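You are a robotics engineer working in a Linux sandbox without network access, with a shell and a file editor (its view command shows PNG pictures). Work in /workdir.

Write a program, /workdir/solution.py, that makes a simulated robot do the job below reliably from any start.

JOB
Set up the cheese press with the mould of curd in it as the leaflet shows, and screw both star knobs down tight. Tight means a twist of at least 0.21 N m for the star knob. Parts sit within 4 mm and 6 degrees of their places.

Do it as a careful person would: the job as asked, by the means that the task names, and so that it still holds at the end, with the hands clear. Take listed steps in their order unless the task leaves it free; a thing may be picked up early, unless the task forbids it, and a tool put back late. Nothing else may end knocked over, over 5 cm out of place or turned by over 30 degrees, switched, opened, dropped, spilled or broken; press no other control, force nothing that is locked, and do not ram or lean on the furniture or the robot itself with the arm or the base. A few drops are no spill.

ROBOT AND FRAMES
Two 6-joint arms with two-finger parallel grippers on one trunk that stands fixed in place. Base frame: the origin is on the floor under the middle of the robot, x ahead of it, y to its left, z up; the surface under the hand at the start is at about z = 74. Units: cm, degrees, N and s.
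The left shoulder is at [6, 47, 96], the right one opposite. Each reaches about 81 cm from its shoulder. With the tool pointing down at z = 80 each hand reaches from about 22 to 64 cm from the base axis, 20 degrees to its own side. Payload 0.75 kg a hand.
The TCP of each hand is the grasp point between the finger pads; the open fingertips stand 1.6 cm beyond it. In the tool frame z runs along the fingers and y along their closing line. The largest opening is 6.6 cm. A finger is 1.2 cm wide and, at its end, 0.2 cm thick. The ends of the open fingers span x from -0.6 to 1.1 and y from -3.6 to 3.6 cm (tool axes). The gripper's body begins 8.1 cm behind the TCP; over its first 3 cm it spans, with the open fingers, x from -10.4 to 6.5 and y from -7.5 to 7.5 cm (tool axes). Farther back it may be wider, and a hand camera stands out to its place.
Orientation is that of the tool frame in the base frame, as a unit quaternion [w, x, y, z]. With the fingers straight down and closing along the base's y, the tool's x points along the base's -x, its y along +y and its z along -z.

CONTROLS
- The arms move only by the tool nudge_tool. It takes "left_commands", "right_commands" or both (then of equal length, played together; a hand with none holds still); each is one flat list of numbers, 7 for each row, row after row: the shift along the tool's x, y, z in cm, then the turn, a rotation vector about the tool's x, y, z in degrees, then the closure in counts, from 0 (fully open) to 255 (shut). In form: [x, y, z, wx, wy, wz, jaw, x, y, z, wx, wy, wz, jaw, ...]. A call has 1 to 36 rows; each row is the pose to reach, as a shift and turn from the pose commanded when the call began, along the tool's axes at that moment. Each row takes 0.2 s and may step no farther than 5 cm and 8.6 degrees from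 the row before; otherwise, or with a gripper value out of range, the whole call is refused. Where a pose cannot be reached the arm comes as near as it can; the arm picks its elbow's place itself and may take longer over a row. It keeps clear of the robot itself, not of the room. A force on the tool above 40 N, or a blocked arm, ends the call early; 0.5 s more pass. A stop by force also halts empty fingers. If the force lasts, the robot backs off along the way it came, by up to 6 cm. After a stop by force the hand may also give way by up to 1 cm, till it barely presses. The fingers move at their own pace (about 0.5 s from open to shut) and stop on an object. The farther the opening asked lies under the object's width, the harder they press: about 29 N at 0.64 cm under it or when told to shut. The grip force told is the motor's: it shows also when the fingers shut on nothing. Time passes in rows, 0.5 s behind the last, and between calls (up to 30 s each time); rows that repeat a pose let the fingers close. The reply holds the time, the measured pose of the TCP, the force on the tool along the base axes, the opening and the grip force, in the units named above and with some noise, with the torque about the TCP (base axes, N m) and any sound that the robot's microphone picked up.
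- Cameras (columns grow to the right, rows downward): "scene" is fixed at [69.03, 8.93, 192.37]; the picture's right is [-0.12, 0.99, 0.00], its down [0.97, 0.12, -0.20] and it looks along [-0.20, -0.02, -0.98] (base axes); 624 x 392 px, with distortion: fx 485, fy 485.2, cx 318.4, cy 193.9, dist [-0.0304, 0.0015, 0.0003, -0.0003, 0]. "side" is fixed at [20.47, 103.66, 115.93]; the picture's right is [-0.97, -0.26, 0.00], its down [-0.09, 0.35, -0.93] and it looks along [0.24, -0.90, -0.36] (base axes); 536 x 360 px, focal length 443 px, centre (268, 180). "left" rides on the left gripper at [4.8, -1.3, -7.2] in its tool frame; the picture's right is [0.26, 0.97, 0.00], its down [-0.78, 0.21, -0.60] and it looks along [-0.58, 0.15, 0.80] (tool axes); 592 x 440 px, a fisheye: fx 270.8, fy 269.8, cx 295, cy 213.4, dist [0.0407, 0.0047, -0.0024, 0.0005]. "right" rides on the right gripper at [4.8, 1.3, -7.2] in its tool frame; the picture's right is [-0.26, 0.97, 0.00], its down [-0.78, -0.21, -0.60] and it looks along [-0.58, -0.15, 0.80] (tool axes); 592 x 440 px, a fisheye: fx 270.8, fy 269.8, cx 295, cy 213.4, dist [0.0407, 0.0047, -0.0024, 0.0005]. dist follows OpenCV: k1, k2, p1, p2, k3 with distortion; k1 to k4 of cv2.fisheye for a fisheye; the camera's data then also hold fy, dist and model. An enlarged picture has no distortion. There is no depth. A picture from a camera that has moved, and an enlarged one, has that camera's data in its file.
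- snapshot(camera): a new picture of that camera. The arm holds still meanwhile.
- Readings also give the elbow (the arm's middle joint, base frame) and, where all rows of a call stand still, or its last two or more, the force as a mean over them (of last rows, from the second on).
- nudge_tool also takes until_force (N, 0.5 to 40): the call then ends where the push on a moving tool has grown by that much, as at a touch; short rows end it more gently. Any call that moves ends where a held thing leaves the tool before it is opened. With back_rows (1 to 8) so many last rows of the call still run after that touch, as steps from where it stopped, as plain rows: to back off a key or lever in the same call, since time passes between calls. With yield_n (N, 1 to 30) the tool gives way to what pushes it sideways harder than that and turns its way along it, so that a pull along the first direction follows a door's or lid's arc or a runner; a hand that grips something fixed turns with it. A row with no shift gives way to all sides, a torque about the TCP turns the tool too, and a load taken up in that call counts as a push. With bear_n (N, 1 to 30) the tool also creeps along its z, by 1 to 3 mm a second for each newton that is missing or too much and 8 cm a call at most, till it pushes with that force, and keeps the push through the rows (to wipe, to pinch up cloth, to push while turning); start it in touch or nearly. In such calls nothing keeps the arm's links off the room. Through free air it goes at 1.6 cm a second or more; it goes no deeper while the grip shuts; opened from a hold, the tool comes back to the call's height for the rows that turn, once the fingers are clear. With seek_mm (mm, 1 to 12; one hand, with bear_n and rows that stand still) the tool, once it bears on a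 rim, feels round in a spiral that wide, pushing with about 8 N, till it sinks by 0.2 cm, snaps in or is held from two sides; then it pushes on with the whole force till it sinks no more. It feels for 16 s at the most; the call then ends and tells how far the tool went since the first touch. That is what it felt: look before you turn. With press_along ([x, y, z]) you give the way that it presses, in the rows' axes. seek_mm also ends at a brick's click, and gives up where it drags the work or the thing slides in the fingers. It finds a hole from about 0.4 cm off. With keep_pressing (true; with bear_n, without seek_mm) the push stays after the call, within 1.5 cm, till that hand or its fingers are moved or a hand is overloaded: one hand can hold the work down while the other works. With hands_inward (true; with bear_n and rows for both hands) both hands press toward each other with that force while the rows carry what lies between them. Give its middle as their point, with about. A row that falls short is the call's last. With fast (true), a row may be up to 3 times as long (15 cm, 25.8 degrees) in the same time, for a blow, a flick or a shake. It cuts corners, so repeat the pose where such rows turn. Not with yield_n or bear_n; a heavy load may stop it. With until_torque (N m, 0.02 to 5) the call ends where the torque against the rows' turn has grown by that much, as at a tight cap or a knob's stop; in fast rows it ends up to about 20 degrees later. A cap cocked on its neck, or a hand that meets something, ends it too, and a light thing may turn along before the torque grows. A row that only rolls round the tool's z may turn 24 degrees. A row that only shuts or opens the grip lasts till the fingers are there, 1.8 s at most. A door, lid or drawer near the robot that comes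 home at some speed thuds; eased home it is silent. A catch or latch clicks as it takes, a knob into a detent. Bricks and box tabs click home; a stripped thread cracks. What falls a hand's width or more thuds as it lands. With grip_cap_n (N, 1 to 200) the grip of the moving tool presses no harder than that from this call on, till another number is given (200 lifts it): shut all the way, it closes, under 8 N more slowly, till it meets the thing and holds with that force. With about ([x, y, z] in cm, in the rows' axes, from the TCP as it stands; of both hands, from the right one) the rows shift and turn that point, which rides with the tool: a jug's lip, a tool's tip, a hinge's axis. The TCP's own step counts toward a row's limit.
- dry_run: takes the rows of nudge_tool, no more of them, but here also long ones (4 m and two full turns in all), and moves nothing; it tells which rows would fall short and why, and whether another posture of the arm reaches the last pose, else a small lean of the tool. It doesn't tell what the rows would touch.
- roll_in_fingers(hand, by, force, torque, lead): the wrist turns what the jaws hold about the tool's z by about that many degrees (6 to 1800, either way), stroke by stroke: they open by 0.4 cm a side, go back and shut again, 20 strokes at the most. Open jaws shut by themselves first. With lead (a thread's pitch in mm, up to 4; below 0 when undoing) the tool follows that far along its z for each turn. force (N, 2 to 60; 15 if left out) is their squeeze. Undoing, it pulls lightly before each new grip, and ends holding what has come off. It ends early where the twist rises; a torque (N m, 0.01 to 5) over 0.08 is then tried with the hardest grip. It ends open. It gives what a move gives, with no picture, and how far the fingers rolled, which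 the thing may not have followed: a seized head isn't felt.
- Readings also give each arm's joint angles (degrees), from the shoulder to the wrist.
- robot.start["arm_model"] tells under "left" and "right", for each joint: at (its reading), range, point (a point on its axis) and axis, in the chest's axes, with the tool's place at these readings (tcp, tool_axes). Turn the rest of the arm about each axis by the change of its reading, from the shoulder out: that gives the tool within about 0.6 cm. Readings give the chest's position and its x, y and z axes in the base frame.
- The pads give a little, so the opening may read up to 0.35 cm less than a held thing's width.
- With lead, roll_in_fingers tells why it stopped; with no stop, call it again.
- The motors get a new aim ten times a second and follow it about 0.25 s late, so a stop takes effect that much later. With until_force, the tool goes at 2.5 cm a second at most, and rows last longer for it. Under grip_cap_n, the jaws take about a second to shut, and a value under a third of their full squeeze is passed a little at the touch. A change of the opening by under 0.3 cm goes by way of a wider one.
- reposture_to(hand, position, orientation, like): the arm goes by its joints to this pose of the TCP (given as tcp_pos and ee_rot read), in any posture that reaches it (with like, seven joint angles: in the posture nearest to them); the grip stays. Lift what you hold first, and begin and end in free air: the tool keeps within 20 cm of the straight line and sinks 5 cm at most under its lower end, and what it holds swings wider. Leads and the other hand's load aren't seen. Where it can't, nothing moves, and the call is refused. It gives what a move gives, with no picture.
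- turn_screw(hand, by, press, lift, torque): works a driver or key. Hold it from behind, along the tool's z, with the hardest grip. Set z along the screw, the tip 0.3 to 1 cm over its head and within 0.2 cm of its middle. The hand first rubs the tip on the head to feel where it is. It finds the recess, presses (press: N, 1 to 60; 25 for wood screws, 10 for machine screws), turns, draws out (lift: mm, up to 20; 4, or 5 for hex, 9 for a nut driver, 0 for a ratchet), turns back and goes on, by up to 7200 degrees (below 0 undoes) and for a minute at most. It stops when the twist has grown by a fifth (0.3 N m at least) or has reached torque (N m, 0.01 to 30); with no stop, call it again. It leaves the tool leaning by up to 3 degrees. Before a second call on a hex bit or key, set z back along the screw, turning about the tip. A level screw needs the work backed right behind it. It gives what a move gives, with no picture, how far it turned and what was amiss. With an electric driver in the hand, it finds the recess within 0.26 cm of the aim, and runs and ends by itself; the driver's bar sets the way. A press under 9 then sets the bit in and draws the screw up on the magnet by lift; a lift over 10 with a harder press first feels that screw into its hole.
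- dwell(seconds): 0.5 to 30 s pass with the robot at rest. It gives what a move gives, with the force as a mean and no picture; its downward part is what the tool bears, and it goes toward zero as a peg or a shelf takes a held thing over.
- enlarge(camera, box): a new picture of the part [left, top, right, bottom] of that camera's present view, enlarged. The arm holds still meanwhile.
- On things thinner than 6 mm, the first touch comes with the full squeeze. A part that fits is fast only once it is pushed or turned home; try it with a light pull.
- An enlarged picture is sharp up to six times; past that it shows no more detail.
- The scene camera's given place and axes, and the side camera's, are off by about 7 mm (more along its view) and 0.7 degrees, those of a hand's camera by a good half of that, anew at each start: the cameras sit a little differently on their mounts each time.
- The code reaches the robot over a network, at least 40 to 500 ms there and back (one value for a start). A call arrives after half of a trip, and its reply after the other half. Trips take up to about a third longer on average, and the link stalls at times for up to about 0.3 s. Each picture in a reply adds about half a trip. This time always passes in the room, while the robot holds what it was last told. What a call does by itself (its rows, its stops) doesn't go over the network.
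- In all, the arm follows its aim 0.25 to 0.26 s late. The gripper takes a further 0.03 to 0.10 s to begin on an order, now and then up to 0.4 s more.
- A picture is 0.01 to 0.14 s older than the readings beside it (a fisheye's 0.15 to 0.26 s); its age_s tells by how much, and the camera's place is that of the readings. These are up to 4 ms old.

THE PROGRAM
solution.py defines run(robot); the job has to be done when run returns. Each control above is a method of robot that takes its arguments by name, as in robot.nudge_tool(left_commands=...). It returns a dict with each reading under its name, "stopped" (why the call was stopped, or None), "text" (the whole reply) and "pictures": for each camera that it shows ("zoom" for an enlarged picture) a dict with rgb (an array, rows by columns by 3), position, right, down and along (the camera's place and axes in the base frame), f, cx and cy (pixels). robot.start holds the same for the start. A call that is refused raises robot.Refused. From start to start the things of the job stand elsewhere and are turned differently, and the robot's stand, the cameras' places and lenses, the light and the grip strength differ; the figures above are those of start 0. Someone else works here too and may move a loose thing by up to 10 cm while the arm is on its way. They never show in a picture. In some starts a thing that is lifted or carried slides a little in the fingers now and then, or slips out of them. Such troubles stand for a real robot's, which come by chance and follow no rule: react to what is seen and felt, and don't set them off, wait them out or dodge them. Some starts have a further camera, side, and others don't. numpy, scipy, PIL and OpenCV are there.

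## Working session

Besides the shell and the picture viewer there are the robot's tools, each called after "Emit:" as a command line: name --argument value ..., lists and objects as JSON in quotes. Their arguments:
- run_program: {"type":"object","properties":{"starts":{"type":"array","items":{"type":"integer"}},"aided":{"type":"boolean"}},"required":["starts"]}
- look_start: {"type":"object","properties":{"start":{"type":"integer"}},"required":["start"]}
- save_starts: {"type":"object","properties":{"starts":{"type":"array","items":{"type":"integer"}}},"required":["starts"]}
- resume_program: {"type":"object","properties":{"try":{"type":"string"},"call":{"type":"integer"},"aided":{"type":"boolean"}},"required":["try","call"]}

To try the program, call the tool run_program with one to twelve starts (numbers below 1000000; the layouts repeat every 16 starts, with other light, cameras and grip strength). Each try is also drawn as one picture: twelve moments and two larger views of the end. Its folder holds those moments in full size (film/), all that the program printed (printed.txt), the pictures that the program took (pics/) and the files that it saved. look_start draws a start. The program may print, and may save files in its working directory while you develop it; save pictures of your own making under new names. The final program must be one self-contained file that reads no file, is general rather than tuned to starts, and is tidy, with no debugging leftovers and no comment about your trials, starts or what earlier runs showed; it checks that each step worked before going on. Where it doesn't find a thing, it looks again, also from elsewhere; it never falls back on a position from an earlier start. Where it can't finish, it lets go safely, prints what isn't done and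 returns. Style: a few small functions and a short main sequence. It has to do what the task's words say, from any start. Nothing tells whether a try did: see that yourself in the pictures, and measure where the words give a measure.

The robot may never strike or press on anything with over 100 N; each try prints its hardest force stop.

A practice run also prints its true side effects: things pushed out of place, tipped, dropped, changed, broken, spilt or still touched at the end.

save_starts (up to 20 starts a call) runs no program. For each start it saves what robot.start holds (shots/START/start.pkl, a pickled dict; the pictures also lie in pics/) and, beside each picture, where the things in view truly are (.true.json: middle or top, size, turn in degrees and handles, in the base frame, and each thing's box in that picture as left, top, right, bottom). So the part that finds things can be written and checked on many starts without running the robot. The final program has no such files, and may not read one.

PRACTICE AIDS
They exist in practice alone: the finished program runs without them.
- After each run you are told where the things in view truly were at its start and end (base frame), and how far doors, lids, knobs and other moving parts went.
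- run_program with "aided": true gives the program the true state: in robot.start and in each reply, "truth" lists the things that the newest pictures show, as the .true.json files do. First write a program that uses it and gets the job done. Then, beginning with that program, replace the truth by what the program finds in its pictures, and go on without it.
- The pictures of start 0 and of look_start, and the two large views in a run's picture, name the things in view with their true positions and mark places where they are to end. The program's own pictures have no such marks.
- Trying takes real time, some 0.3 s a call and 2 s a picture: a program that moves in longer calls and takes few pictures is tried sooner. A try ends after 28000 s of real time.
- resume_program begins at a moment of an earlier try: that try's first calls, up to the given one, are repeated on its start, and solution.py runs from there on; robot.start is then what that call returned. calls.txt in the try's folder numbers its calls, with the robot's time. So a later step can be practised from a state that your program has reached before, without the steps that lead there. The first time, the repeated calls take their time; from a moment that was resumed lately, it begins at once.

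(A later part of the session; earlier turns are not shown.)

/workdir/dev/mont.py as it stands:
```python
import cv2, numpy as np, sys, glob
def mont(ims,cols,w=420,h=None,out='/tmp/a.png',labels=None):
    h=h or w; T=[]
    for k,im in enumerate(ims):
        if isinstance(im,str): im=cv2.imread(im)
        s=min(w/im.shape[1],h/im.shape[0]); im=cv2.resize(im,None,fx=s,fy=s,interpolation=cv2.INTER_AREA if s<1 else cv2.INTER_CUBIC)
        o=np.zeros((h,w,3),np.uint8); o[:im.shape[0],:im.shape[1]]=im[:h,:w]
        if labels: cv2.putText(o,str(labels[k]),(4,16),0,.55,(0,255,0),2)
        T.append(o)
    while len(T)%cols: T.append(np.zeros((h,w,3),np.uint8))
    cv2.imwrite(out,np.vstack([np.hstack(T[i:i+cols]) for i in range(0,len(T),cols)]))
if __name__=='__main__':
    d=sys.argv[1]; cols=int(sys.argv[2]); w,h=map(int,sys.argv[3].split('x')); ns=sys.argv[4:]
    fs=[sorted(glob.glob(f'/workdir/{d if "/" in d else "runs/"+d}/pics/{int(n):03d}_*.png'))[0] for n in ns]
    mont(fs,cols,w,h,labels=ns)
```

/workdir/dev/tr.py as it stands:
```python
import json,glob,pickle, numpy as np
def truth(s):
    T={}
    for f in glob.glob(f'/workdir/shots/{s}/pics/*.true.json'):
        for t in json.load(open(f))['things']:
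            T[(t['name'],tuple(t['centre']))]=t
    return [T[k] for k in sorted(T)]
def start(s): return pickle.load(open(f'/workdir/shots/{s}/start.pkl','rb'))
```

```bash
cd /workdir && cat src/i_plan.py src/j_skills.py src/k_screw.py src/l_main.py
```

```text
# ---------------------------------------------------------------- planning

LEANS = np.arange(-70, 71, 5)
PAD_X, TIP = 0.35, 1.6
HOVER = 6.0
SWINGS = (32, 62, 92)
DETOUR = 25
EXITS = [(0, 4), (0, 9), (4, 6), (0, 15), (5, 12), (10, 8), (0, 22), (8, 18), (16, 12), (10, 27), (20, 20), (20, 30)]


def opening(thick):
    """How wide the fingers stand before they take something so thick."""
    return round(min(thick + 1.6, OPEN), 1)


def tip_height(tools):
    """How high over the table the lower corner of the fingertips is."""
    return (tools @ [PAD_X, 0, TIP, 1])[..., 2] - 0.5 * abs(tools[..., 2, 0]) - TABLE


def leeway(arm, joints, width, things, load=None):
    """For each posture, the gaps around the fingers, the palm, the forearm and the load."""
    elbows, tools = arm.calibration.frames(joints)
    bodies = [(finger_shape(width), tools), (palm_shape(width, arm.side), tools), (FOREARM_SHAPE, elbows)]
    others = [(thing.shape, thing.pose) for thing in things] + [(STAND, shift(z=TABLE))]
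    middles, sizes = np.array([carry(T, other.middle) for other, T in others]), [norm(other.half) for other, _ in others]
    gaps = []
    for shape, poses in bodies + ([(load.thing.shape, tools @ load.grip)] if load else []):
        near = norm(carry(poses, shape.middle[None]) - middles, axis=-1).min(0) - sizes < norm(shape.half) + 3
        around = [clearance(shape, poses, *other, 3.0) for other in itertools.compress(others, near)]
        gaps.append(np.min(around + [np.minimum(carry(poses, shape.probes)[..., 2].min(1) - TABLE, 3)], 0))
    return np.array(gaps).T


def dense(a, b):
    return np.linspace(a, b, int(abs(b - a).max() / 1.5) + 2)[1:]


def exits(arm, joints):
    """Paths that lead up and away from a posture; the first one stays there."""
    T, limit = arm.calibration.forward(joints), min(0, slack(joints)) - 0.1
    inward = unit((arm.linkage.shoulder - T[:3, 3]) * [1, 1, 0])
    backs = [inward] + [-unit(T[:3, 2] * [1, 1, 0])] * int(slant(T) < 170)
    offsets = [back * a + [0, 0, b] for back in backs for a, b in EXITS]
    offsets += [carry(turn("z", angle), 18 * inward) + [0, 0, 5] for angle in (-80, -40, 40, 80)]
    paths = [np.r_[[joints], arm.line(pose(offset) @ T, T)] for offset in sorted(set(map(tuple, offsets)))]
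    paths += [np.r_[[joints], dense(joints, joints - [0, angle, 0, 0, 0, 0])] for angle in (12, 25)]
    return [joints[None]] + [path for path in paths if slack(path).min() > limit]


def route(arm, goal, width, things, load=None):
    """A clear path of joint angles to a posture: straight out, across, and straight in."""
    ends = np.array([arm.joints, goal])
    places, given = arm.calibration.forward(ends)[:, :3, 3], leeway(arm, ends, width, things, load)
    outs, ins = exits(arm, ends[0]), exits(arm, ends[1])

    @lru_cache(maxsize=None)
    def spare(i, j):
        path = outs[i] if j is None else ins[j] if i is None else dense(outs[i][-1], ins[j][-1])
        tools = arm.calibration.forward(path[::-2])
        if load and load.thing.name == "mould" and (tools @ load.grip)[:, 2, 2].min() < 0.9:
            return -np.inf
        growth = 0.03 if None in (i, j) else 0.25
        away = norm(tools[:, None, :3, 3] - places, axis=-1)[..., None]
        need = np.minimum((0.7 * np.minimum(given, 2) - 0.1 + growth * away).min(1), 2.5)
        return (leeway(arm, path[::-2], width, things, load) - need).min()

    length = lambda i, j: norm(np.diff([ends[0], outs[i][-1], ins[j][-1], ends[1]], axis=0) * [2, 2, 1.5, 0.5, 1, 0.3], axis=1).sum()
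    ways = sorted(itertools.product(range(len(outs)), range(len(ins))), key=lambda way: length(*way))
    for allowed in (0, -0.4, -0.8):
        for i, j in ways:
            if spare(i, None) > allowed and spare(None, j) > allowed and spare(i, j) > allowed:
                return np.r_[outs[i], dense(outs[i][-1], ins[j][-1]), ins[j][::-1]]
    raise Trouble("no clear way was found")


@lru_cache(maxsize=None)
def grips(kind):
    """The poses of the tool in which it may hold such a thing, with the thickness and the effort of each."""
    x, y, z, spin, thick, beyond, effort = kind.holds.repeat(len(LEANS), 0).T
    lean = np.tile(LEANS, len(kind.holds))
    corner = 0.45 * np.clip(lean / 20, -1, 1) * (beyond == 0)
    return shift(x, y, z) @ tool((0, 0, 0), spin, lean) @ shift(-PAD_X - corner, 0, beyond - TIP), thick, effort + abs(lean) / 2


class Seat:
    """A place for a thing, on the table or on a carrier; `entry` above it the thing meets its guides."""

    def __init__(self, place, entry=0.0, carrier=None):
        self.place, self.entry, self.carrier = place, entry, carrier
        self.rise = max(entry + 2.5, HOVER + TABLE - self.pose[2, 3])

    @property
    def pose(self):
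        return self.carrier.pose @ self.place if self.carrier else self.place

    def turned(self, spin):
        return Seat(self.place @ turn("z", spin), self.entry, self.carrier)


class Visits:
    """How well an arm can take or leave a thing at a seat: a cost for each spin there and each grip."""

    def __init__(self, room, arm, thing, seat, spins=(0,), swing=0):
        self.arm, self.thing, self.seat, self.spins, self.swing = arm, thing, seat, spins, swing
        self.others = [other for other in room.things if other is not thing]
        self.places = seat.pose @ turn("z", spins)
        stations = [shift(z=height) @ self.places for height in np.linspace(0, seat.rise, 3)]
        stations += [self.places @ turn("z", k * angle) for k in SIDES for angle in range(swing, 9, -30)]
        poses = grips(thing.kind)[0]
        self.joints = np.array([arm.calibration.rough_inverse(T @ poses[:, None]) for T in np.stack(stations, 1)], np.float32)
        spare = slack(self.joints).min(-1)
        smooth = abs(self.joints - self.joints[:, :, :1]).max((-1, -2)) < 45 + 1.5 * swing
        self.tips = tip_height(seat.pose @ poses)
        stretch = 1.5 * np.maximum(55 - np.delete(self.joints[..., 2], 2, -1).min(-1), 0) * (seat.pose[2, 3] > TABLE + 15)
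        self.costs = np.where((spare > 0) & smooth & (self.tips > 0.08), np.maximum(12 - spare, 0) ** 2 / 6 + stretch, np.inf)
        self.checked = np.isinf(self.costs)

    def check(self, spin, grip):
        """Adds the cost of tight clearances to an entry and its equals; tells whether that was news."""
        if self.checked[spin, grip]:
            return False
        joints, kind = self.joints[spin, grip], self.thing.kind
        gaps = leeway(self.arm, joints, opening(grips(kind)[1][grip]), self.others + [Thing(kind, self.places[spin])]).min(0)
        equal = abs(self.joints[:, :, 0] - joints[0]).max(-1) < 0.01
        self.checked |= equal
        tightness = np.maximum([min(0.5, self.tips[grip]), 1.3, 2.5] - gaps, 0) @ [40, 30, 15]
        self.costs[equal] += tightness if all(gaps > [0.05, 0.35, 1]) else np.inf
        return True


class Plan:
    """The best grip and spin for a visit to a seat, coming from a start; the cost is infinite beyond a limit."""

    def __init__(self, end, start=None, limit=np.inf, patience=600):
        self.arm, self.thing, self.swing, self.cost = end.arm, end.thing, end.swing, np.inf
        self.origin = start and start.seat
        poses, thick, effort = grips(end.thing.kind)
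        if start:
            effort = effort + 0.02 * norm(end.joints[:, :, 0] - start.joints[:, :, 0], axis=-1)
        for _ in range(patience):
            costs = effort + end.costs + (start.costs if start else 0)
            spin, grip = np.unravel_index(costs.argmin(), costs.shape)
            if not costs[spin, grip] < limit:
                return
            if not (start and start.check(0, grip)) and not end.check(spin, grip):
                self.cost, self.seat = costs[spin, grip], end.seat.turned(end.spins[spin])
                self.grip, self.thick = poses[grip], thick[grip]
                return


def cheapest(*visits, **bounds):
    """The best of the plans for these ends, or for these ends and starts."""
    return min((Plan(*pair, **bounds) for pair in zip(*visits)), key=lambda plan: plan.cost)


def free_spots(room, thing):
    """Seats on the table that are clear of all other things, those before the robot first."""
    x, y, spin = np.mgrid[27:68:4, -44:45:4, :thing.kind.period or 1:30].reshape(3, -1)
    places = (shift(x, y, TABLE) @ turn("z", spin))[np.argsort(np.hypot(x - 33, y), kind="stable")]
    for other, place, _ in [*screens(t for t in room.things if t is not thing), (STAND, shift(1, 0, TABLE), 0)]:
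        places = np.concatenate([part[clearance(thing.shape, part, other, place, 3.0) > 2.5]
                                 for part in np.array_split(places, 20)])
    return [Seat(place) for place in shift(z=0.4 * (thing.name == "washer")) @ places]


def takings(room, thing):
    return [Visits(room, arm, thing, Seat(thing.pose, thing.entry)) for arm in room.arms]


def plan_carry(room, thing, seat, detour=DETOUR):
    """The best way to bring a thing to its seat, or first to a spot on the table if that is worth the detour."""
    spins, swing = (0, 180) if thing.kind.period == 180 else SPINS, SWINGS[0] * (thing.name == "star knob")
    starts, ends = takings(room, thing), [Visits(room, arm, thing, seat, spins, swing) for arm in room.arms]
    best, taking, leaving = cheapest(ends, starts), cheapest(starts).cost, cheapest(ends).cost
    limit = best.cost - detour
    for spot in free_spots(room, thing) if limit > taking + leaving else []:
        onward = cheapest(ends, [Visits(room, arm, thing, spot) for arm in room.arms], limit=limit - taking, patience=10).cost
        if onward < np.inf:
            stops = [Visits(room, arm, thing, spot, range(0, 360, thing.kind.period or 30)) for arm in room.arms]
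            first = cheapest(stops, starts, limit=limit - onward, patience=10)
            if first.cost < np.inf:
                best, limit = first, first.cost + onward - 6
        if limit < taking + leaving + 4:
            break
    if np.isinf(best.cost):
        raise Trouble(f"no way was found to bring the {thing.name} to its place")
    return best


# ---------------------------------------------------------------- handling

NUDGES = [(0, 0), (-0.14, 0), (0, 0.14), (0, -0.14), (0.14, 0), (-0.17, 0.2), (-0.17, -0.2), (-0.3, 0),
          (0.15, 0.22), (0.15, -0.22), (0.3, 0), (0, 0)]


def lift(arm, height):
    arm.move(shift(z=height) @ arm.pose, 0.5)


def reach_around(arm, goal):
    """Lowers the open fingers to a pose; where that is at the table, they feel for it."""
    arm.move(shift(z=2.2) @ goal, 0.5)
    arm.settle(shift(z=2.2) @ goal, level=0.15, height=0.5)
    arm.move(goal, 0.3)
    arm.settle(goal, level=0.1)
    if tip_height(goal) < 0.25:
        arm.move(shift(z=-0.5) @ goal, 0.2, free=False)
    if norm(arm.miss(goal)[:3]) > 0.8:
        raise Trouble("the fingers did not get around a part")


def pick(room, plan):
    """Takes a thing from where it stands and measures how it lies in the fingers."""
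    arm, thing = plan.arm, plan.thing
    arm.open_to(opening(plan.thick))
    for _ in range(3):
        room.travel(arm, shift(z=plan.origin.rise) @ thing.pose @ plan.grip)
        spreads = level_spread(thing.kind, 0.35, 2), level_spread(thing.kind, 1.0, 6)
        if room.measure(arm, room.look(arm), thing, *spreads):
            break
    reach_around(arm, thing.pose @ plan.grip)
    grip = inv(arm.pose) @ thing.pose
    arm.open_to(0)
    arm.load = Load(thing, shift(y=(inv(plan.grip) - grip)[1, 3]) @ grip, plan.thick, Seat(thing.pose, thing.entry))
    if not arm.holding:
        raise Trouble(f"the {thing.name} is not in the fingers")
    lift(arm, plan.origin.rise)
    room.watch(arm, False)


def lower(arm, seat):
    """Lowers the load step by step from just over its guides until it rests; tells whether that is at its seat."""
    height = lambda: (arm.pose @ arm.load.grip - seat.pose)[2, 3]
    for step, goal in enumerate([*np.arange(seat.entry - 1.2, 0.3, -1.5), -0.5, -1.1, -1.7]):
        if step == 0 and arm.at_shoulder_height:
            arm.dip(height() - goal)
        else:
            arm.move(shift(z=goal) @ seat.pose @ inv(arm.load.grip), 0.2, free=False)
        if height() > goal + (0.55 if goal > 0 else 0.3) or not arm.holding:
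            break
    return height() < 0.55 and arm.holding


def catch_thread(arm, seat):
    """Presses a knob onto its rod, gives it a first turn and pulls at it lightly; tells whether it is fast."""
    grip = arm.load.grip
    if lower(arm, seat):
        start = shift(z=-0.6) @ upright(arm.pose @ grip)
        arm.follow(arm.calibration.inverse(start @ turn("z", np.linspace(0, -2 * SWINGS[0], 31)) @ inv(grip)), 0.6, False)
    height = arm.pose[2, 3]
    arm.dip(-1.5)
    note("PULL", height, arm.pose[2, 3] - height, arm.reply[arm.side + "_contact_force"])
    if arm.pose[2, 3] > height + 0.3 or not arm.holding:
        return False
    arm.dip(0.1)
    return True


def let_go(arm, seat):
    """Opens the fingers and draws them up from a thing at a seat."""
    thing = arm.load.thing
    arm.open_to(opening(arm.load.thick))
    arm.load, thing.pose, thing.entry = None, seat.pose.copy(), seat.entry
    lift(arm, seat.rise)


def sits(room, arm, thing):
    """Looks whether a thing sits in the press where it should; if not, its pose is the one that is seen."""
    place = thing.pose
    near = room.measure(arm, room.look(arm, True), thing, [0.12, 0.12, 0.12, 0.7, 0.7, 1], [0.5, 0.5, 0.8, 4, 4, 3])
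    if near:
        thing.pose = place
    return near


def put(room, arm, seat):
    """Sets the held thing into a seat, trying a little beside it where it sticks."""
    load, at_press = arm.load, bool(seat.carrier)
    aim = lambda height: shift(z=height) @ seat.pose @ inv(load.grip)
    enter = catch_thread if at_press and load.thing.name == "star knob" else lower
    room.travel(arm, aim(seat.rise))
    room.watch(arm, at_press)
    outward = np.degrees(np.arctan2(*(seat.pose[:2, 3] - arm.linkage.shoulder[:2])[::-1]))
    for nudge in NUDGES:
        arm.move(aim(seat.entry + 0.9), 0.4)
        room.watch(arm, at_press)
        offset = carry(turn("z", outward), np.r_[nudge, 0] - [0.04, 0, 0])
        arm.settle(pose(offset) @ aim(seat.entry + 0.9), load.grip, 0.06, 0.5)
        if enter(arm, seat):
            break
    else:
        raise Trouble(f"the {load.thing.name} does not go down to its place")
    thing = load.thing
    let_go(arm, seat.turned(heading(inv(seat.pose) @ arm.pose @ load.grip)))
    if at_press:
        thing.seated = enter is catch_thread or sits(room, arm, thing)
    else:
        thing.pose[2, 3] = rest_height(thing.kind, thing.pose[:3, 3], room.things)


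def recover(room):
    """Puts back what is still held, draws the hands clear, and looks for all loose things anew."""
    for arm in room.arms:
        if arm.holding:
            with suppress(Trouble):
                put(room, arm, arm.load.origin)
        if arm.load and not arm.holding:
            arm.open_to(opening(arm.load.thick))
            arm.load = None
    room.survey()


# ---------------------------------------------------------------- screwing

PITCH = 0.125
TIGHT = 0.5


def stance(room, knob):
    """The arm and the grip from which a knob is best turned, with strokes as long as they come easily."""
    seat = Seat(pose(knob.pose[:3, 3]), 0.5)
    plans = [Plan(Visits(room, arm, knob, seat, SPINS[:4], swing)) for arm in room.arms for swing in SWINGS]
    plan = min(plans, key=lambda plan: plan.cost - 0.15 * plan.swing)
    if np.isinf(plan.cost):
        raise Trouble("a star knob is out of reach")
    return plan


def draw_up(arm, knob, angle):
    """Turns a gripped knob on in small steps, by this angle at most; tells whether its twist at rest shows it tight."""
    axis = arm.reading @ inv(arm.pose) @ knob.pose
    for _ in range(int(angle / 2.5)):
        arm.send(np.array([axis @ turn("z", -2.5) @ inv(axis) @ arm.command] * 2))
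        note("PROBE", heading(arm.pose @ DOWN), heading(arm.command @ DOWN), arm.twist, arm.width, arm.reply[arm.side + "_contact_force"])
        if arm.twist > TIGHT:
            return True
    return False


def screw(room, knob, angle):
    """Turns a knob clockwise by strokes, by this angle or until it is tight; tells whether it is."""
    plan = stance(room, knob)
    arm, middle, turned = plan.arm, heading(plan.seat.pose), 0.0
    aim = lambda spin: pose(knob.pose[:3, 3]) @ turn("z", middle + spin) @ plan.grip
    spin = lambda: wrap(heading(arm.pose @ inv(plan.grip)) - middle)
    flats = lambda: plan.swing - (plan.swing + middle - heading(knob.pose)) % 60
    swing = lambda to, *more, **options: arm.follow(arm.calibration.inverse(aim(np.linspace(spin(), to, 31))), *more, **options)
    arm.open_to(opening(plan.thick))
    room.travel(arm, shift(z=3) @ aim(flats()))
    room.measure(arm, room.look(arm, True), knob, [0.03, 0.03, 0.03, 0, 0, 4], [0.03, 0.03, 0.1, 0, 0, 15])
    reach_around(arm, aim(flats()))
    tight = False
    while turned < angle and not tight:
        if turned:
            swing(flats())
            arm.settle(aim(flats()), inv(plan.grip), level=0.2, height=0.35)
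        arm.open_to(0)
        if not swing(-plan.swing, 0.9 if knob.pose[2, 3] > TABLE + 21.65 else 0.6, False, until_torque=0.3):
            tight = draw_up(arm, knob, min(spin() + plan.swing, 40))
        step = max(flats() - spin(), 0.1)
        note("STROKE", arm.side, 180 - slant(plan.grip), plan.swing, step, knob.pose[2, 3] - TABLE, arm.width, arm.twist, arm.joints[2], arm.miss(aim(spin()), inv(plan.grip))[:3])
        knob.pose, turned = shift(z=-PITCH * step / 360) @ knob.pose @ turn("z", -step), turned + step
        arm.open_to(opening(plan.thick))
    lift(arm, 3)
    return tight
# ---------------------------------------------------------------- the job

# The leaflet's steps: the part, its places along the base, the height of its foot, and how far above that it meets its guides.
RODS = (-ROD_SPAN, ROD_SPAN)
STEPS = [("whey pan", [0], 3.1, 1.3), ("draining grid", [0], 3.5, 2.1), ("mould", [0], 4.3, 3.5),
         ("follower", [0], 9.3, 2.1), ("pressing block", [0], 10.1, 3.3), ("cross bar", [0], 15.75, 7.1),
         ("spring", RODS, 17.75, 4.75), ("washer", RODS, 20.95, 1.55), ("star knob", RODS, 22.05, 0.45)]


def persist(room, step, *arguments):
    """Repeats a step, setting things straight in between, until it has worked."""
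    for attempt in range(8):
        try:
            if step(room, *arguments):
                return
        except Trouble as trouble:
            note("TROUBLE", trouble)
            if attempt == 7:
                raise
            recover(room)
    raise Trouble("a part did not come to sit in its place")


def assemble(room, name, seat, later):
    """Carries a part to its seat, or toward it; tells whether it sits there. Its twin is left for a later seat."""
    loose = [thing for thing in room.named(name) if not thing.seated]
    if not loose:
        raise Trouble(f"the {name} was not found")
    side = np.sign(seat.pose[1, 3] - later.pose[1, 3])
    plan = plan_carry(room, max(loose, key=lambda thing: (thing.entry, side * thing.pose[1, 3])), seat)
    pick(room, plan)
    put(room, plan.arm, plan.seat.turned(plan.swing))
    return plan.thing.seated
```

```bash
cd /workdir && cat dev/rec.py dev/x_d.py dev/show.sh dev/ed.py dev/st.py dev/t_plan.py dev/fits.py
```

```text
import pickle, time, traceback
np.set_printoptions(precision=2,suppress=True,linewidth=200)
LOG=[]; OUT=open('log.txt','w'); CALLS=[0]
def note(*a): print('%3d'%CALLS[0],*[round(float(x),2) if isinstance(x,(float,np.floating)) else x for x in a],file=OUT,flush=True)
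class Rec:
    def __init__(s,robot): s.r=robot; s.start=robot.start; s.Refused=robot.Refused; s.keep('start',{},robot.start)
    def keep(s,n,k,r):
        d={a:b for a,b in r.items() if a not in('pictures','arm_model')}
        d['pictures']={c:{a:b for a,b in p.items() if a!='rgb'} for c,p in r.get('pictures',{}).items()}
        LOG.append((n,k,d))
    def __getattr__(s,n):
        def f(**k):
            t=time.time(); r=getattr(s.r,n)(**k); CALLS[0]+=1; r['wall']=time.time()-t; s.keep(n,k,r)
            if r.get('stopped'): note('STOPPED',n,r['stopped'])
            for l in r.get('text','').splitlines():
                if 'sound' in l or 'short' in l or 'heard' in l: note('TEXT',l[:200])
            return r
        return f
def spy(owner,name,after):
    f=owner[name] if isinstance(owner,dict) else getattr(owner,name)
    def g(*a,**k):
        r=f(*a,**k); after(r,*a,**k); return r
    owner.__setitem__(name,g) if isinstance(owner,dict) else setattr(owner,name,g)
SHAPES={id(k.shape):n for n,k in KINDS.items()}; FITS=[]
def _fit(r,s,bodies,spread,frame,views,others=()):
    n=SHAPES.get(id(bodies[0][0]),'fingers')
    if len(views)<6 or n=='base':
        note('  fit',n,'match',s.match,'n',s.count,'moved',between(frame,s.change@frame),'sd',np.sqrt(np.diag(s.covariance)))
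        FITS.append((CALLS[0],n,bodies[0][1],s.pose,[v.pose for v in views]))
spy(Fit,'__init__',_fit)
_add=Calibration.add
def add(s,j,T,noise):
    m=between(s.forward(j),T); _add(s,j,T,noise); note('  calib miss',m,'left',between(s.forward(j),T),'noise',noise[[0,3]])
Calibration.add=add
spy(TableMap,'locate',lambda r,s,v,rough: r is None and note('  locate failed',rough))
spy(Arm,'settle',lambda r,s,goal,point=np.eye(4),*a,**k: note('  settled',s.miss(goal,point)))
spy(Arm,'move',lambda r,s,goal,*a,**k: note('  moved',s.miss(goal,s.load.grip if s.load else np.eye(4)),'F',s.reply[s.side+'_contact_force']))
spy(Arm,'open_to',lambda r,s,w: note('  jaw',w,'->',s.width))
spy(Room,'survey',lambda r,s,*a: note('survey',' '.join('%s(%.1f,%.1f,%.1f,%.0f)'%(t.name.split()[-1][:4],*t.pose[:3,3],heading(t.pose)) for t in s.things)))
spy(globals(),'plan_carry',lambda p,room,t,*a: note('PLAN',t.name,t.pose[:3,3],p.arm.side,'lean',180-slant(p.grip),'cost',p.cost,'grip',p.grip[:3,3],'to',p.seat.pose[:3,3]))
spy(globals(),'lower',lambda r,arm,seat: note('LOWER',r,(arm.pose@arm.load.grip-seat.pose)[:3,3],'elbow',arm.joints[2],'F',arm.reply[arm.side+'_contact_force'][2]))
spy(globals(),'put',lambda r,room,arm,seat,*a: (note('PUT',[t.name for t in room.things if t.seated][-1:]),tell(seat)))
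class Pk(pickle.Pickler):
    def persistent_id(s,o):
        if isinstance(o,Rec): return ('robot',0)
        if isinstance(o,TableMap): return ('map',0)
        if isinstance(o,Kind): return ('kind',o.name)
        if isinstance(o,Shape): return ('shape',SHAPES[id(o)])
        if isinstance(o,type) and globals().get(o.__name__) is o and o.__module__==Room.__module__: return ('class',o.__name__)
def checkpoint(room,tag='',**more):
    room.scene.rgb=None
    for a in room.arms: a.reply={k:v for k,v in a.reply.items() if k!='pictures'}
    Pk(open('state%d.pkl'%CALLS[0],'wb')).dump((room,more)); note('CHECKPOINT',CALLS[0],tag)
    if not hasattr(room.map,'saved'): room.map.saved=1; np.save('map.npy',np.float16(room.map.grain))
def restore(robot,folder,call):
    m=TableMap.__new__(TableMap); m.grain=np.float32(np.load(f'/workdir/runs/{folder}/map.npy'))
    class U(pickle.Unpickler):
        def persistent_load(s,p): return robot if p[0]=='robot' else m if p[0]=='map' else KINDS[p[1]] if p[0]=='kind' else KINDS[p[1]].shape if p[0]=='shape' else globals()[p[1]]
    CALLS[0]=call; return U(open(f'/workdir/runs/{folder}/state{call}.pkl','rb')).load()[0]
def run(robot):
    robot=Rec(robot)
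    try: main(robot)
    except Exception: note(traceback.format_exc()); print(traceback.format_exc()[-300:])
    finally: pickle.dump((LOG,FITS),open('log.pkl','wb')); note('cpu',time.process_time(),'sim',max(r.get('time',0) for _,_,r in LOG))
def truths(): return next((r['truth'] for _,_,r in LOG[::-1] if 'truth' in r),[])
def tell(seat):
    T=[t for t in truths() if norm(np.subtract(t['centre'],seat.pose[:3,3])*[1,1,.3])<3.5]
    if T: note('TRUTH',[(t['name'].split()[-1],t['centre'],t['yaw'],t['tilt']) for t in T])
def main(robot):
    global TIGHT
    room=Room(robot); checkpoint(room,'ready')
    for name,places,height,entry in STEPS:
        seats=[Seat(shift(x,0,height),entry,room.base) for x in places]
        for seat in seats:
            persist(room,assemble,name,seat,seats[-1]); checkpoint(room,name)
    knobs=room.named('star knob')
    for angle in (1600,300,300,300,300,300,300):
        tight=[screw(room,k,angle) for k in knobs]; [tell(Seat(k.pose)) for k in knobs]; checkpoint(room,'round')
        if all(tight): break
    for TIGHT in (.5,1.2):
        tight=[screw(room,k,200) for k in knobs]; [tell(Seat(k.pose)) for k in knobs]; checkpoint(room,'more')
#!/bin/bash
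# show.sh [run folder] [extra grep -v patterns]
d=${1:-$(ls -d /workdir/runs/* | tail -1)}; shift
grep -v -e 'calib miss' -e 'fit base' "$@" $d/log.txt | sed 's/  */ /g; s/ sd \[.*//; s/\[ /[/g; s/ \]/]/g' | cut -c1-170
def sub(f,a,b):
    f='/workdir/'+f; s=open(f).read(); assert a in s,(f,a); open(f,'w').write(s.replace(a,b))
def cut(f,a,b,new):
    f='/workdir/'+f; s=open(f).read(); i=s.index(a); j=s.index(b,i) if b else len(s); open(f,'w').write(s[:i]+new+s[j:])
from tools import *
import lib
def state(folder,call):
    class U(pickle.Unpickler):
        def persistent_load(s,p): return None if p[0] in('robot','map') else KINDS[p[1]] if p[0]=='kind' else KINDS[p[1]].shape if p[0]=='shape' else getattr(lib,p[1])
    return U(open(f'/workdir/runs/{folder}/state{call}.pkl','rb')).load()[0]
def calls(folder):
    LOG,_=pickle.load(open(f'/workdir/runs/{folder}/log.pkl','rb')); last=int([l for l in open(f'/workdir/runs/{folder}/log.txt')][-1].split()[0]); off=last-len(LOG)+1
    return {i+off:e for i,e in enumerate(LOG)}
def joints(r,side): return np.delete(r[side+'_joint angles'],2)
from tools import *
class Fake:
    def __init__(s,st): s.start=st
SEATS=[('whey pan',3.1,1.3),('draining grid',3.5,2.1),('mould',4.3,3.5),('follower',9.3,2.1),('pressing block',10.1,3.3),('cross bar',15.75,7.1),('spring',17.75,4.75),('washer',20.95,1.55),('star knob',22.05,.45)]
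def fake_room(s):
    room=Room.__new__(Room); r=Fake(start(s)); room.arms=[Arm(r,k) for k in('left','right')]; room.things=true_things(s); room.base=room.named('base')[0]; return room
def lean(p): return round(180-slant(p.grip))
if __name__=='__main__':
  for s in (map(int,sys.argv[1:]) if len(sys.argv)>1 else range(16)):
    room=fake_room(s); base=room.base; out=[]; t0=time.time()
    for n,z,entry in SEATS:
        c=sorted(room.named(n),key=lambda t:t.pose[1,3])
        seats=sorted([Seat(shift(x,0,z),entry,base) for x in ([0] if len(c)==1 else (-10,10))],key=lambda s:s.pose[1,3])
        for t,seat in zip(c,seats):
            o=n.split()[-1][:4]+':'
            try:
              for _ in range(3):
                p=plan_carry(room,t,seat); o+='%s%d/%d'%(p.arm.side[0],lean(p),p.cost); t.pose=p.seat.pose; t.pose[2,3]-=.4*(n=='washer' and not p.seat.carrier)
                if p.seat.carrier: break
                o+='>(%.0f,%.0f)>'%tuple(t.pose[:2,3])
            except Trouble: o+='!!'; t.pose=seat.pose
            out.append(o)
    print(s,'%.0fs'%(time.time()-t0),' '.join(out),flush=True)
"""fits.py RUN name [first last]: overlays of the logged fits"""
from tools import *
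def picmap(folder,LOG):
    num=lambda f:int(f.split('/')[-1].split('_')[0])
    pics=sorted(glob.glob(f'/workdir/runs/{folder}/pics/*.png'),key=num)
    last=int(open(f'/workdir/runs/{folder}/log.txt').read().splitlines()[-1].split()[0]); off=last-len(LOG)+1
    calls=[i+off for i,(n,k,r) in enumerate(LOG) if n in('snapshot','enlarge')]
    return dict(zip(calls[::-1],pics[::-1]))
def overlays(folder,name,lo=0,hi=9999,size=330,both=True):
    LOG,FITS=pickle.load(open(f'/workdir/runs/{folder}/log.pkl','rb')); ims=[];labs=[]
    P=picmap(folder,LOG)
    for c,n,T0,T1,vs in FITS:
        if n==name and lo<=c<=hi:
            f=P[max(k for k in P if k<=c)]; v=load(f); v.pose=vs[0]
            ims.append(overlay(v,[(KINDS[n].shape,T0,(0,255,0))]*both+[(KINDS[n].shape,T1)],size=size)); labs.append(c)
    return ims,labs
if __name__=='__main__':
    ims,labs=overlays(sys.argv[1],sys.argv[2],*map(int,sys.argv[3:5])); mont(ims,min(len(ims),5),330,330,labels=labs)
```

```bash
cd /workdir && for s in 1 6 9 10 12 13 14 15; do echo "== $s"; grep -h -e TROUBLE -e PLAN -e "LOWER False" -e STOPPED runs/021_start$s/log.txt | sed 's/  */ /g' | awk '{ if ($2=="PLAN") printf "%s:%s ", $1, $3; else if ($2=="LOWER") printf "L! "; else if ($2=="STOPPED") printf "S "; else {printf "\n   [%s]\n", $0}}' | cut -c1-400; echo; ls runs/021_start$s/pics | wc -l; done
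```

```text
== 1
33:whey 62:draining 89:mould 
   [122 TROUBLE no way was found to bring the follower to its place]

   [129 TROUBLE no way was found to bring the follower to its place]

   [135 TROUBLE no way was found to bring the follower to its place]

   [141 TROUBLE no way was found to bring the follower to its place]

   [147 TROUBLE no way was found to bring the follower to its place]

   [153 TROUBLE no way was found to bring the follower to its place]

   [159 TROUBLE no way was found to bring the follower to its place]

   [165 TROUBLE no way was found to bring the follower to its place]

148
== 6
33:whey 56:draining 89:mould 118:follower 150:pressing 181:cross 210:cross 241:spring 275:spring 317:washer 350:washer 380:star 408:star S S 

252
== 9
33:whey 54:draining 86:mould 112:follower 
   [117 TROUBLE the follower is not seen where it should be]
124:follower 150:pressing 182:cross L! 226:spring 266:spring 298:spring 345:washer 384:washer 425:star 
   [440 TROUBLE the fingers did not get around a part]

   [447 TROUBLE no way was found to bring the star knob to its place]

   [453 TROUBLE no way was found to bring the star knob to its place]

   [459 TROUBLE no way was found to bring the star knob to its place]

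   [465 TROUBLE no way was found to bring the star knob to its place]

   [471 TROUBLE no way was found to bring the star knob to its place]

   [477 TROUBLE no way was found to bring the star knob to its place]

   [483 TROUBLE no way was found to bring the star knob to its place]

304
== 10
33:whey 59:draining 92:mould 127:follower L! 167:pressing 199:cross 225:cross 267:spring 304:spring 342:spring L! 396:spring 429:washer 465:washer L! L! 517:star 547:star S S S S S S S S S S S S S 

316
== 12
33:whey 66:draining 94:draining 129:mould 161:follower 190:pressing 222:cross 248:cross L! L! 295:spring 334:spring 367:washer 402:washer 430:star 456:star S S S S S S S S S S S S S S 

268
== 13
33:whey 57:draining 85:mould 122:follower 153:pressing 196:cross 228:cross 254:spring 288:spring 326:spring 366:spring L! L! L! L! L! L! L! L! L! 489:washer 518:washer 550:star 579:star S S S S S S S S S S S S S S S 

330
== 14
33:whey 62:draining 87:mould 119:follower 152:pressing 182:cross S 
   [199 TROUBLE the cross bar is not in the fingers]
207:cross L! L! L! 272:spring L! L! L! L! L! L! 362:spring 393:spring L! 440:washer L! 492:washer 519:washer 558:star 606:star 649:star S S 

350
== 15
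33:whey 62:draining 96:mould 119:follower 150:pressing 191:cross L! L! L! L! L! L! L! L! L! L! L! L! 
   [305 TROUBLE the cross bar does not go down to its place]
325:cross L! L! L! L! L! L! L! L! L! L! L! L! 
   [432 TROUBLE the cross bar does not go down to its place]
453:cross L! L! L! L! L! L! L! L! L! L! L! L! 
   [547 TROUBLE the cross bar does not go down to its place]
568:cross L! L! L! L! L! L! L! L! L! L! L! L! 
   [674 TROUBLE the cross bar does not go down to its place]
693:cross L! L! L! L! L! L! L! L! L! L! L! L! 
   [805 TROUBLE the cross bar does not go down to its place]
825:cross L! L! L! 
   [876 TROUBLE the cross bar is not seen where it should be]
897:cross L! L! 
   [937 TROUBLE the cross bar is not seen where it should be]

   [947 TROUBLE the cross bar was not found]

380
```

```bash
cd /workdir && dev/show.sh runs/021_start15 -e jaw | awk '$1>=150 && $1<=245' | cut -c1-200; grep survey runs/021_start15/log.txt | cut -c1-400 | sed -n '1p;2p;$p'
```

```text
150 fit follower match 0.66 n 122 moved [0.06 0.03 0.13 -0.27 0.09 -0.04]
150 fit follower match 0.57 n 104 moved [0.25 -0.09 -0.08 -2.53 -5.11 1.18]
150 PUT ['mould']
150 TRUTH [('base', [44.3, 13.4, 85.2], 1.0, 0), ('pan', [44.2, 13.3, 78.3], -179.0, 0), ('grid', [44.3, 13.3, 79.6], 0.0, 0), ('mould', [44.5, 13.4, 81.9], 63.0, 0), ('f
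150 CHECKPOINT 150 follower
150 PLAN pressing block [57.69 -1.73 74.] right lean 45.0 cost 27.05 grip [-0.34 -0.58 4.38] to [42.37 12.93 84.1]
155 fit pressing block match 0.49 n 75 moved [-0.03 -0.11 0. 0. 0. 0.]
155 fit pressing block match 0.5 n 75 moved [-0.02 -0.11 0. 0. 0. 0.]
156 moved [-0.03 0.12 0.14 0.1 -0.19 0.02] F [-0.6, 0.1, 2.4]
156 settled [-0.03 0.12 0.14 0.1 -0.19 0.02]
157 moved [0.15 0.03 0.18 0.32 -0.26 -0.] F [-6.3, -3.8, 3.0]
161 moved [-0.06 -0.08 -0.37 -0.47 0.04 0.21] F [3.9, 3.6, -4.2]
162 moved [-0.06 0.02 -0.19 0.04 0.28 -0.03] F [-4.1, -3.4, 2.1]
162 settled [-0.06 0.02 -0.19 0.04 0.28 -0.03]
164 moved [-0.1 0.08 -0.03 0.08 0.24 0.13] F [0.7, 0.4, -4.1]
167 fit pressing block match 0.88 n 76 moved [-0.09 -0.03 0.06 -0.15 0.11 0.42]
167 fit pressing block match 0.87 n 76 moved [-0.09 -0.04 0.06 -0.21 0.08 0.98]
171 fit pressing block match 0.84 n 76 moved [-0.09 -0.03 0.03 0.02 0.02 0.45]
171 fit pressing block match 0.85 n 76 moved [-0.09 -0.03 0.03 -0.01 0.03 0.66]
172 moved [-0.01 -0.06 -0.04 0.09 0.29 -0.2] F [7.3, 10.2, -1.0]
175 fit pressing block match 0.84 n 76 moved [-0.09 -0.04 0.05 0.01 0.04 0.81]
175 fit pressing block match 0.71 n 78 moved [-0.17 -0.06 -0.07 0.42 -1.13 -0.92]
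179 moved [0.09 -0.02 -0.06 -0.25 0. -0.26] F [1.1, 1.7, 2.0]
183 settled [-0.06 -0. 0.5 0.38 -0.53 -0.09]
184 moved [-0.06 -0.02 -0.47 -0.23 0.01 -0.21] F [6.8, 10.0, -0.3]
185 moved [0.03 -0.03 -0.03 -0.3 0.04 -0.5] F [0.3, 1.0, 1.8]
186 moved [0.04 -0.07 -0.4 -0.24 -0.1 -0.09] F [-2.1, -5.0, 4.8]
186 LOWER True [-0.04 0.07 -0.1] elbow 44.0 F 4.8
188 moved [0.03 -0.09 -0.63 -0.51 0.47 -0.48] F [-0.8, -0.9, -2.0]
191 fit pressing block match 0.86 n 75 moved [0.02 0.02 -0.02 -0.03 0.06 -0.35]
191 fit pressing block match 0.87 n 75 moved [0.02 0.02 -0.03 -0.05 0.06 -0.32]
191 PUT ['pressing block']
191 TRUTH [('base', [44.3, 13.4, 85.2], 1.0, 0), ('pan', [44.2, 13.3, 78.3], -179.0, 0), ('grid', [44.3, 13.3, 79.6], 0.0, 0), ('mould', [44.4, 13.4, 81.9], 63.0, 0), ('f
191 CHECKPOINT 191 pressing block
191 PLAN cross bar [52.04 48.03 74.] left lean 0.0 cost 1.46 grip [-0.35 0. 2.2] to [42.37 12.93 89.75]
196 fit cross bar match 0.93 n 158 moved [0.03 0.01 0. 0. 0. -0.04]
196 fit cross bar match 0.93 n 158 moved [0.03 0.01 0. 0. 0. -0.04]
197 moved [-0.03 -0.03 -0.12 -0.17 0.05 -0.16] F [0.4, 0.5, 1.4]
197 settled [-0.03 -0.03 -0.12 -0.17 0.05 -0.16]
198 moved [-0.04 0.03 -0. 0.01 0.06 0.15] F [0.0, -0.5, 2.4]
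198 settled [-0.04 0.03 -0. 0.01 0.06 0.15]
200 moved [-0.03 -0.01 -0.07 -0.02 0.1 -0.02] F [-1.1, -0.2, -4.4]
202 fit cross bar match 0.8 n 141 moved [-0.02 -0.02 0. 0.15 0.03 0.09]
202 fit cross bar match 0.8 n 141 moved [-0.03 -0.02 0. 0.18 0.01 0.08]
205 fit cross bar match 0.83 n 142 moved [0.05 -0.02 -0.01 0.11 0.16 0.12]
205 fit cross bar match 0.83 n 142 moved [0.07 -0.02 -0.01 0.29 0.18 0.12]
206 moved [0.05 -0.01 -0.06 -0.13 -0. 0.23] F [8.1, -7.0, 2.0]
208 fit cross bar match 0.81 n 141 moved [0.04 -0.02 -0. -0.01 0.14 0.13]
208 fit cross bar match 0.82 n 142 moved [0.06 -0.02 -0.01 0.1 0.17 0.14]
208 settled [0.04 0.02 -0.05 -0.01 -0.01 0.19]
209 LOWER False [-0.08 -0.06 6.77] elbow 53.1 F 11.1
210 moved [0.05 0.12 -0.22 0.12 0.15 -0.01] F [0.3, -0.2, -4.6]
212 fit cross bar match 0.84 n 141 moved [0.05 -0.02 -0. -0.08 -0.65 0.13]
212 fit cross bar match 0.84 n 142 moved [0.06 -0.02 -0. -0.01 -0.64 0.14]
220 settled [-0. -0.07 -0.32 0.29 0.91 0.01]
221 LOWER False [-0.13 0.02 6.78] elbow 53.9 F 8.6
222 moved [0.03 0.05 -0.1 -0.06 0.03 -0.17] F [1.8, -2.1, -3.5]
224 fit cross bar match 0.82 n 142 moved [0.06 -0.02 0.01 -0.22 -0.9 0.15]
224 fit cross bar match 0.81 n 142 moved [0.08 -0.02 0. -0.16 -0.85 0.16]
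228 settled [-0.02 -0.05 -0.14 0.52 0.36 0.11]
229 LOWER False [0.14 0.18 6.72] elbow 53.2 F 7.4
230 moved [0. 0.04 0.03 0.18 0.12 0.11] F [1.0, -0.7, -3.4]
232 fit cross bar match 0.8 n 142 moved [0.05 -0.02 0.01 -0.11 -1.53 0.15]
232 fit cross bar match 0.8 n 142 moved [0.06 -0.02 0. -0.04 -1.52 0.15]
235 settled [-0.04 0.01 -0.4 0.36 1.09 0.08]
236 LOWER False [-0.2 -0.18 6.7] elbow 52.7 F 10.2
237 moved [-0.1 0.08 -0.02 0.03 -0.2 -0.45] F [0.1, -0.1, -4.5]
239 fit cross bar match 0.81 n 142 moved [0.06 -0.02 0. -0.03 -1.71 0.15]
239 fit cross bar match 0.81 n 142 moved [0.08 -0.02 -0. 0.08 -1.69 0.15]
 13 survey base(42.4,12.9,74.0,1) leaf(68.6,4.1,74.0,-3) boar(57.5,-22.9,74.0,-180) grid(68.1,33.7,74.0,162) foll(41.2,-30.4,74.0,0) pan(36.1,32.3,74.0,120) bar(52.0,48.0,74.0,174) moul(32.9,-6.1,74.0,0) bloc(57.7,-1.7,74.0,0) knob(67.2,-21.9,74.0,13) knob(45.4,-14.0,74.0,15) wash(60.0,-22.4,75.8,0) wash(55.0,-22.4,75.8,0) spri(58.5,-34.8,74.0,0)
325 survey base(41.5,13.0,74.0,1) grid(41.5,13.0,77.5,-179) foll(41.5,13.0,83.3,-44) pan(41.5,13.0,77.1,-179) moul(41.5,13.0,78.3,16) bloc(41.5,13.0,84.1,16) leaf(68.6,4.1,74.0,-3) boar(57.5,-22.9,74.0,-180) bar(52.1,48.0,74.0,173) knob(67.2,-21.9,74.0,13) knob(50.2,14.5,77.0,11) wash(60.0,-22.4,75.8,0) wash(55.0,-22.4,75.8,0) spri(58.5,-34.8,74.0,0) spri(52.7,14.6,77.0,0)
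947 survey base(39.9,13.0,74.0,1) grid(39.9,13.0,77.5,-179) foll(39.9,13.0,83.3,-44) pan(39.9,13.0,77.1,-179) moul(39.9,13.0,78.3,16) bloc(39.9,13.0,84.1,16) leaf(68.6,4.1,74.0,-3) boar(57.5,-22.9,74.0,-180) knob(67.2,-21.9,74.0,13) knob(45.4,-14.0,74.0,15) wash(60.0,-22.4,75.8,0) wash(55.0,-22.4,75.8,0) spri(58.5,-34.8,74.0,0) spri(52.1,13.2,77.0,0)
```

```bash
cd /workdir && ls runs/021_start15 runs/021_start15/film | head -50; cat dev/tools.py | head -60
```

```text
runs/021_start15:
calls.txt
film
film.png
log.pkl
log.txt
map.npy
pics
printed.txt
solution.py
state119.pkl
state150.pkl
state191.pkl
state33.pkl
state62.pkl
state96.pkl

runs/021_start15/film:
00_0s.png
01_47s.png
02_100s.png
03_142s.png
04_199s.png
05_313s.png
06_431s.png
07_657s.png
08_769s.png
09_901s.png
10_1112s.png
11_1275s.png
import json,glob,pickle,time,sys
sys.path.insert(0,'/workdir/dev')
from lib import *
from mont import mont
from tr import truth,start
from scipy.spatial import cKDTree
np.set_printoptions(precision=3,suppress=True,linewidth=170)
def load(path):
    if not path.endswith('.png'): path=sorted(glob.glob(path+'*.png'))[0]
    p=json.load(open(path[:-4]+'.json')); p['rgb']=cv2.imread(path)[...,::-1].copy(); return View(p)
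def reading(r,side):
    q=r[side+'_ee_rot']; return pose(r[side+'_tcp_pos'],Rotation.from_quat([*q[1:],q[0]]).as_matrix())
def overlay(view,items,others=(),gamma=0.7,crop=True,scale=None,size=600):
    im=(255*(view.rgb[...,::-1]/255.)**gamma).astype(np.uint8); P=[]
    for sh,T,*c in items:
        p,t=visible_edges([(sh,T)],view,[o for o in others if o[0] is not sh],2000); P.append((view.project(p),c[0] if c else (0,0,255)))
    b=np.array([0,0,*view.size]); A=np.concatenate([p for p,_ in P])
    if crop and len(A):
        m=0.12*np.ptp(A,axis=0).max()+6; b=np.clip(np.r_[A.min(0)-m,A.max(0)+m],0,np.tile(view.size,2)).astype(int)
    s=size/max(b[2]-b[0],b[3]-b[1]); im=cv2.resize(im[b[1]:b[3],b[0]:b[2]],None,fx=s,fy=s,interpolation=cv2.INTER_CUBIC)
    for p,c in P:
        for u in ((p-b[:2]+.5)*s-.5): cv2.circle(im,tuple(int(v*16) for v in u),20,c,-1,cv2.LINE_AA,4)
    return im
def raw_edges(sh,T,view):
    eye=view.pose[:3,3]; p=carry(T,sh.edges[:,:3]); t=sh.edges[:,3:6]@T[:3,:3].T
    return p+sh.edges[:,6:]*unit(np.cross(t,p-eye)),t
def tune(make,params,sd,cases,spread,rounds=(3,2,1,1),others=lambda c:()):
    """cases: dicts with views,T. Joint fit of the dimensions and the poses."""
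    names=list(params); x0=np.array([params[n] for n in names],float); x=x0.copy(); sd=np.array([sd.get(n,sd['*']) for n in names])
    basis=np.diag(spread)[np.nonzero(spread)]; K=len(basis)
    for c in cases: c['u']=np.zeros(K); c['T0']=c['T'].copy()
    for wide in rounds:
        sh=make(**dict(zip(names,x))); shs=[make(**dict(zip(names,x+0.004*e))) for e in np.eye(len(x))]
        N=np.diag(1/sd**2); g=(x0-x)/sd**2; blocks=[]; ms=[]
        for c in cases:
            A=[];B=[];R=[];W=[]
            for v in c['views']:
                p,t=visible_edges([(sh,c['T'])],v,others(c),2000)
                if len(p)<4: continue
                px=v.project(p); al=unit(v.project(p+.01*t)-px); ac=al[:,::-1]*[1,-1]
                depth=np.median(norm(p-v.pose[:3,3],axis=1))/v.focal[0]
                want=max(.8,.012/depth)*wide
                e=np.eye(4); e[:3,3]=v.pose[:3,0]*want*depth*.01*20
                step=want; st,sl=edge_profiles(v,p,t,[np.eye(4)],1.0,want*depth)
                sc,ne=edge_peaks(st); j=(sc[:,17:24]*np.exp(-.5*(np.arange(-3,4)/2.5)**2)).argmax(1)+17; r=np.arange(len(p))
                res=ne[r,j]*step; w=sc[r,j]*np.exp(-.5*(ne[r,j]/2.)**2)/step**2; ms.append(sc[:,20].mean())
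                def d(s,T):
                    q,tt=raw_edges(s,T,v); i=cKDTree(np.c_[q,.3*abs(tt)]).query(np.c_[p,.3*abs(t)])[1]
                    q=q[i]+tt[i]*((p-q[i])*tt[i]).sum(1,keepdims=True); return np.clip(((v.project(q)-px)*ac).sum(1),-.02/depth,.02/depth)
                A.append(np.array([d(s,c['T'])/.004 for s in shs]).T)
                B.append(np.array([((v.project(carry(c['T0']@motion((c['u']+1e-3*e)@basis)@inv(c['T']),p))-px)*ac).sum(1)/1e-3 for e in np.eye(K)]).T); R.append(res); W.append(w)
            if not A: blocks.append(None); continue
            A,B,R,W=map(np.concatenate,(A,B,R,W)); C=inv(B.T@(B*W[:,None])+np.eye(K)); AB=A.T@(B*W[:,None]); gb=B.T@(W*R)-c['u']
            N+=A.T@(A*W[:,None])-AB@C@AB.T; g+=A.T@(W*R)-AB@C@gb; blocks.append((C,AB,gb))
        dx=np.linalg.solve(N,g); x=x+dx
        for c,b in zip(cases,blocks):
            if b: c['u']=c['u']+b[0]@(b[2]-b[1].T@dx); c['T']=c['T0']@motion(c['u']@basis)
    print('match %.2f'%np.mean(ms),' '.join('%s=%.3f(%.3f)'%(n,v,s) for n,v,s in zip(names,x,np.sqrt(np.diag(inv(N))))))
    return dict(zip(names,x))
```

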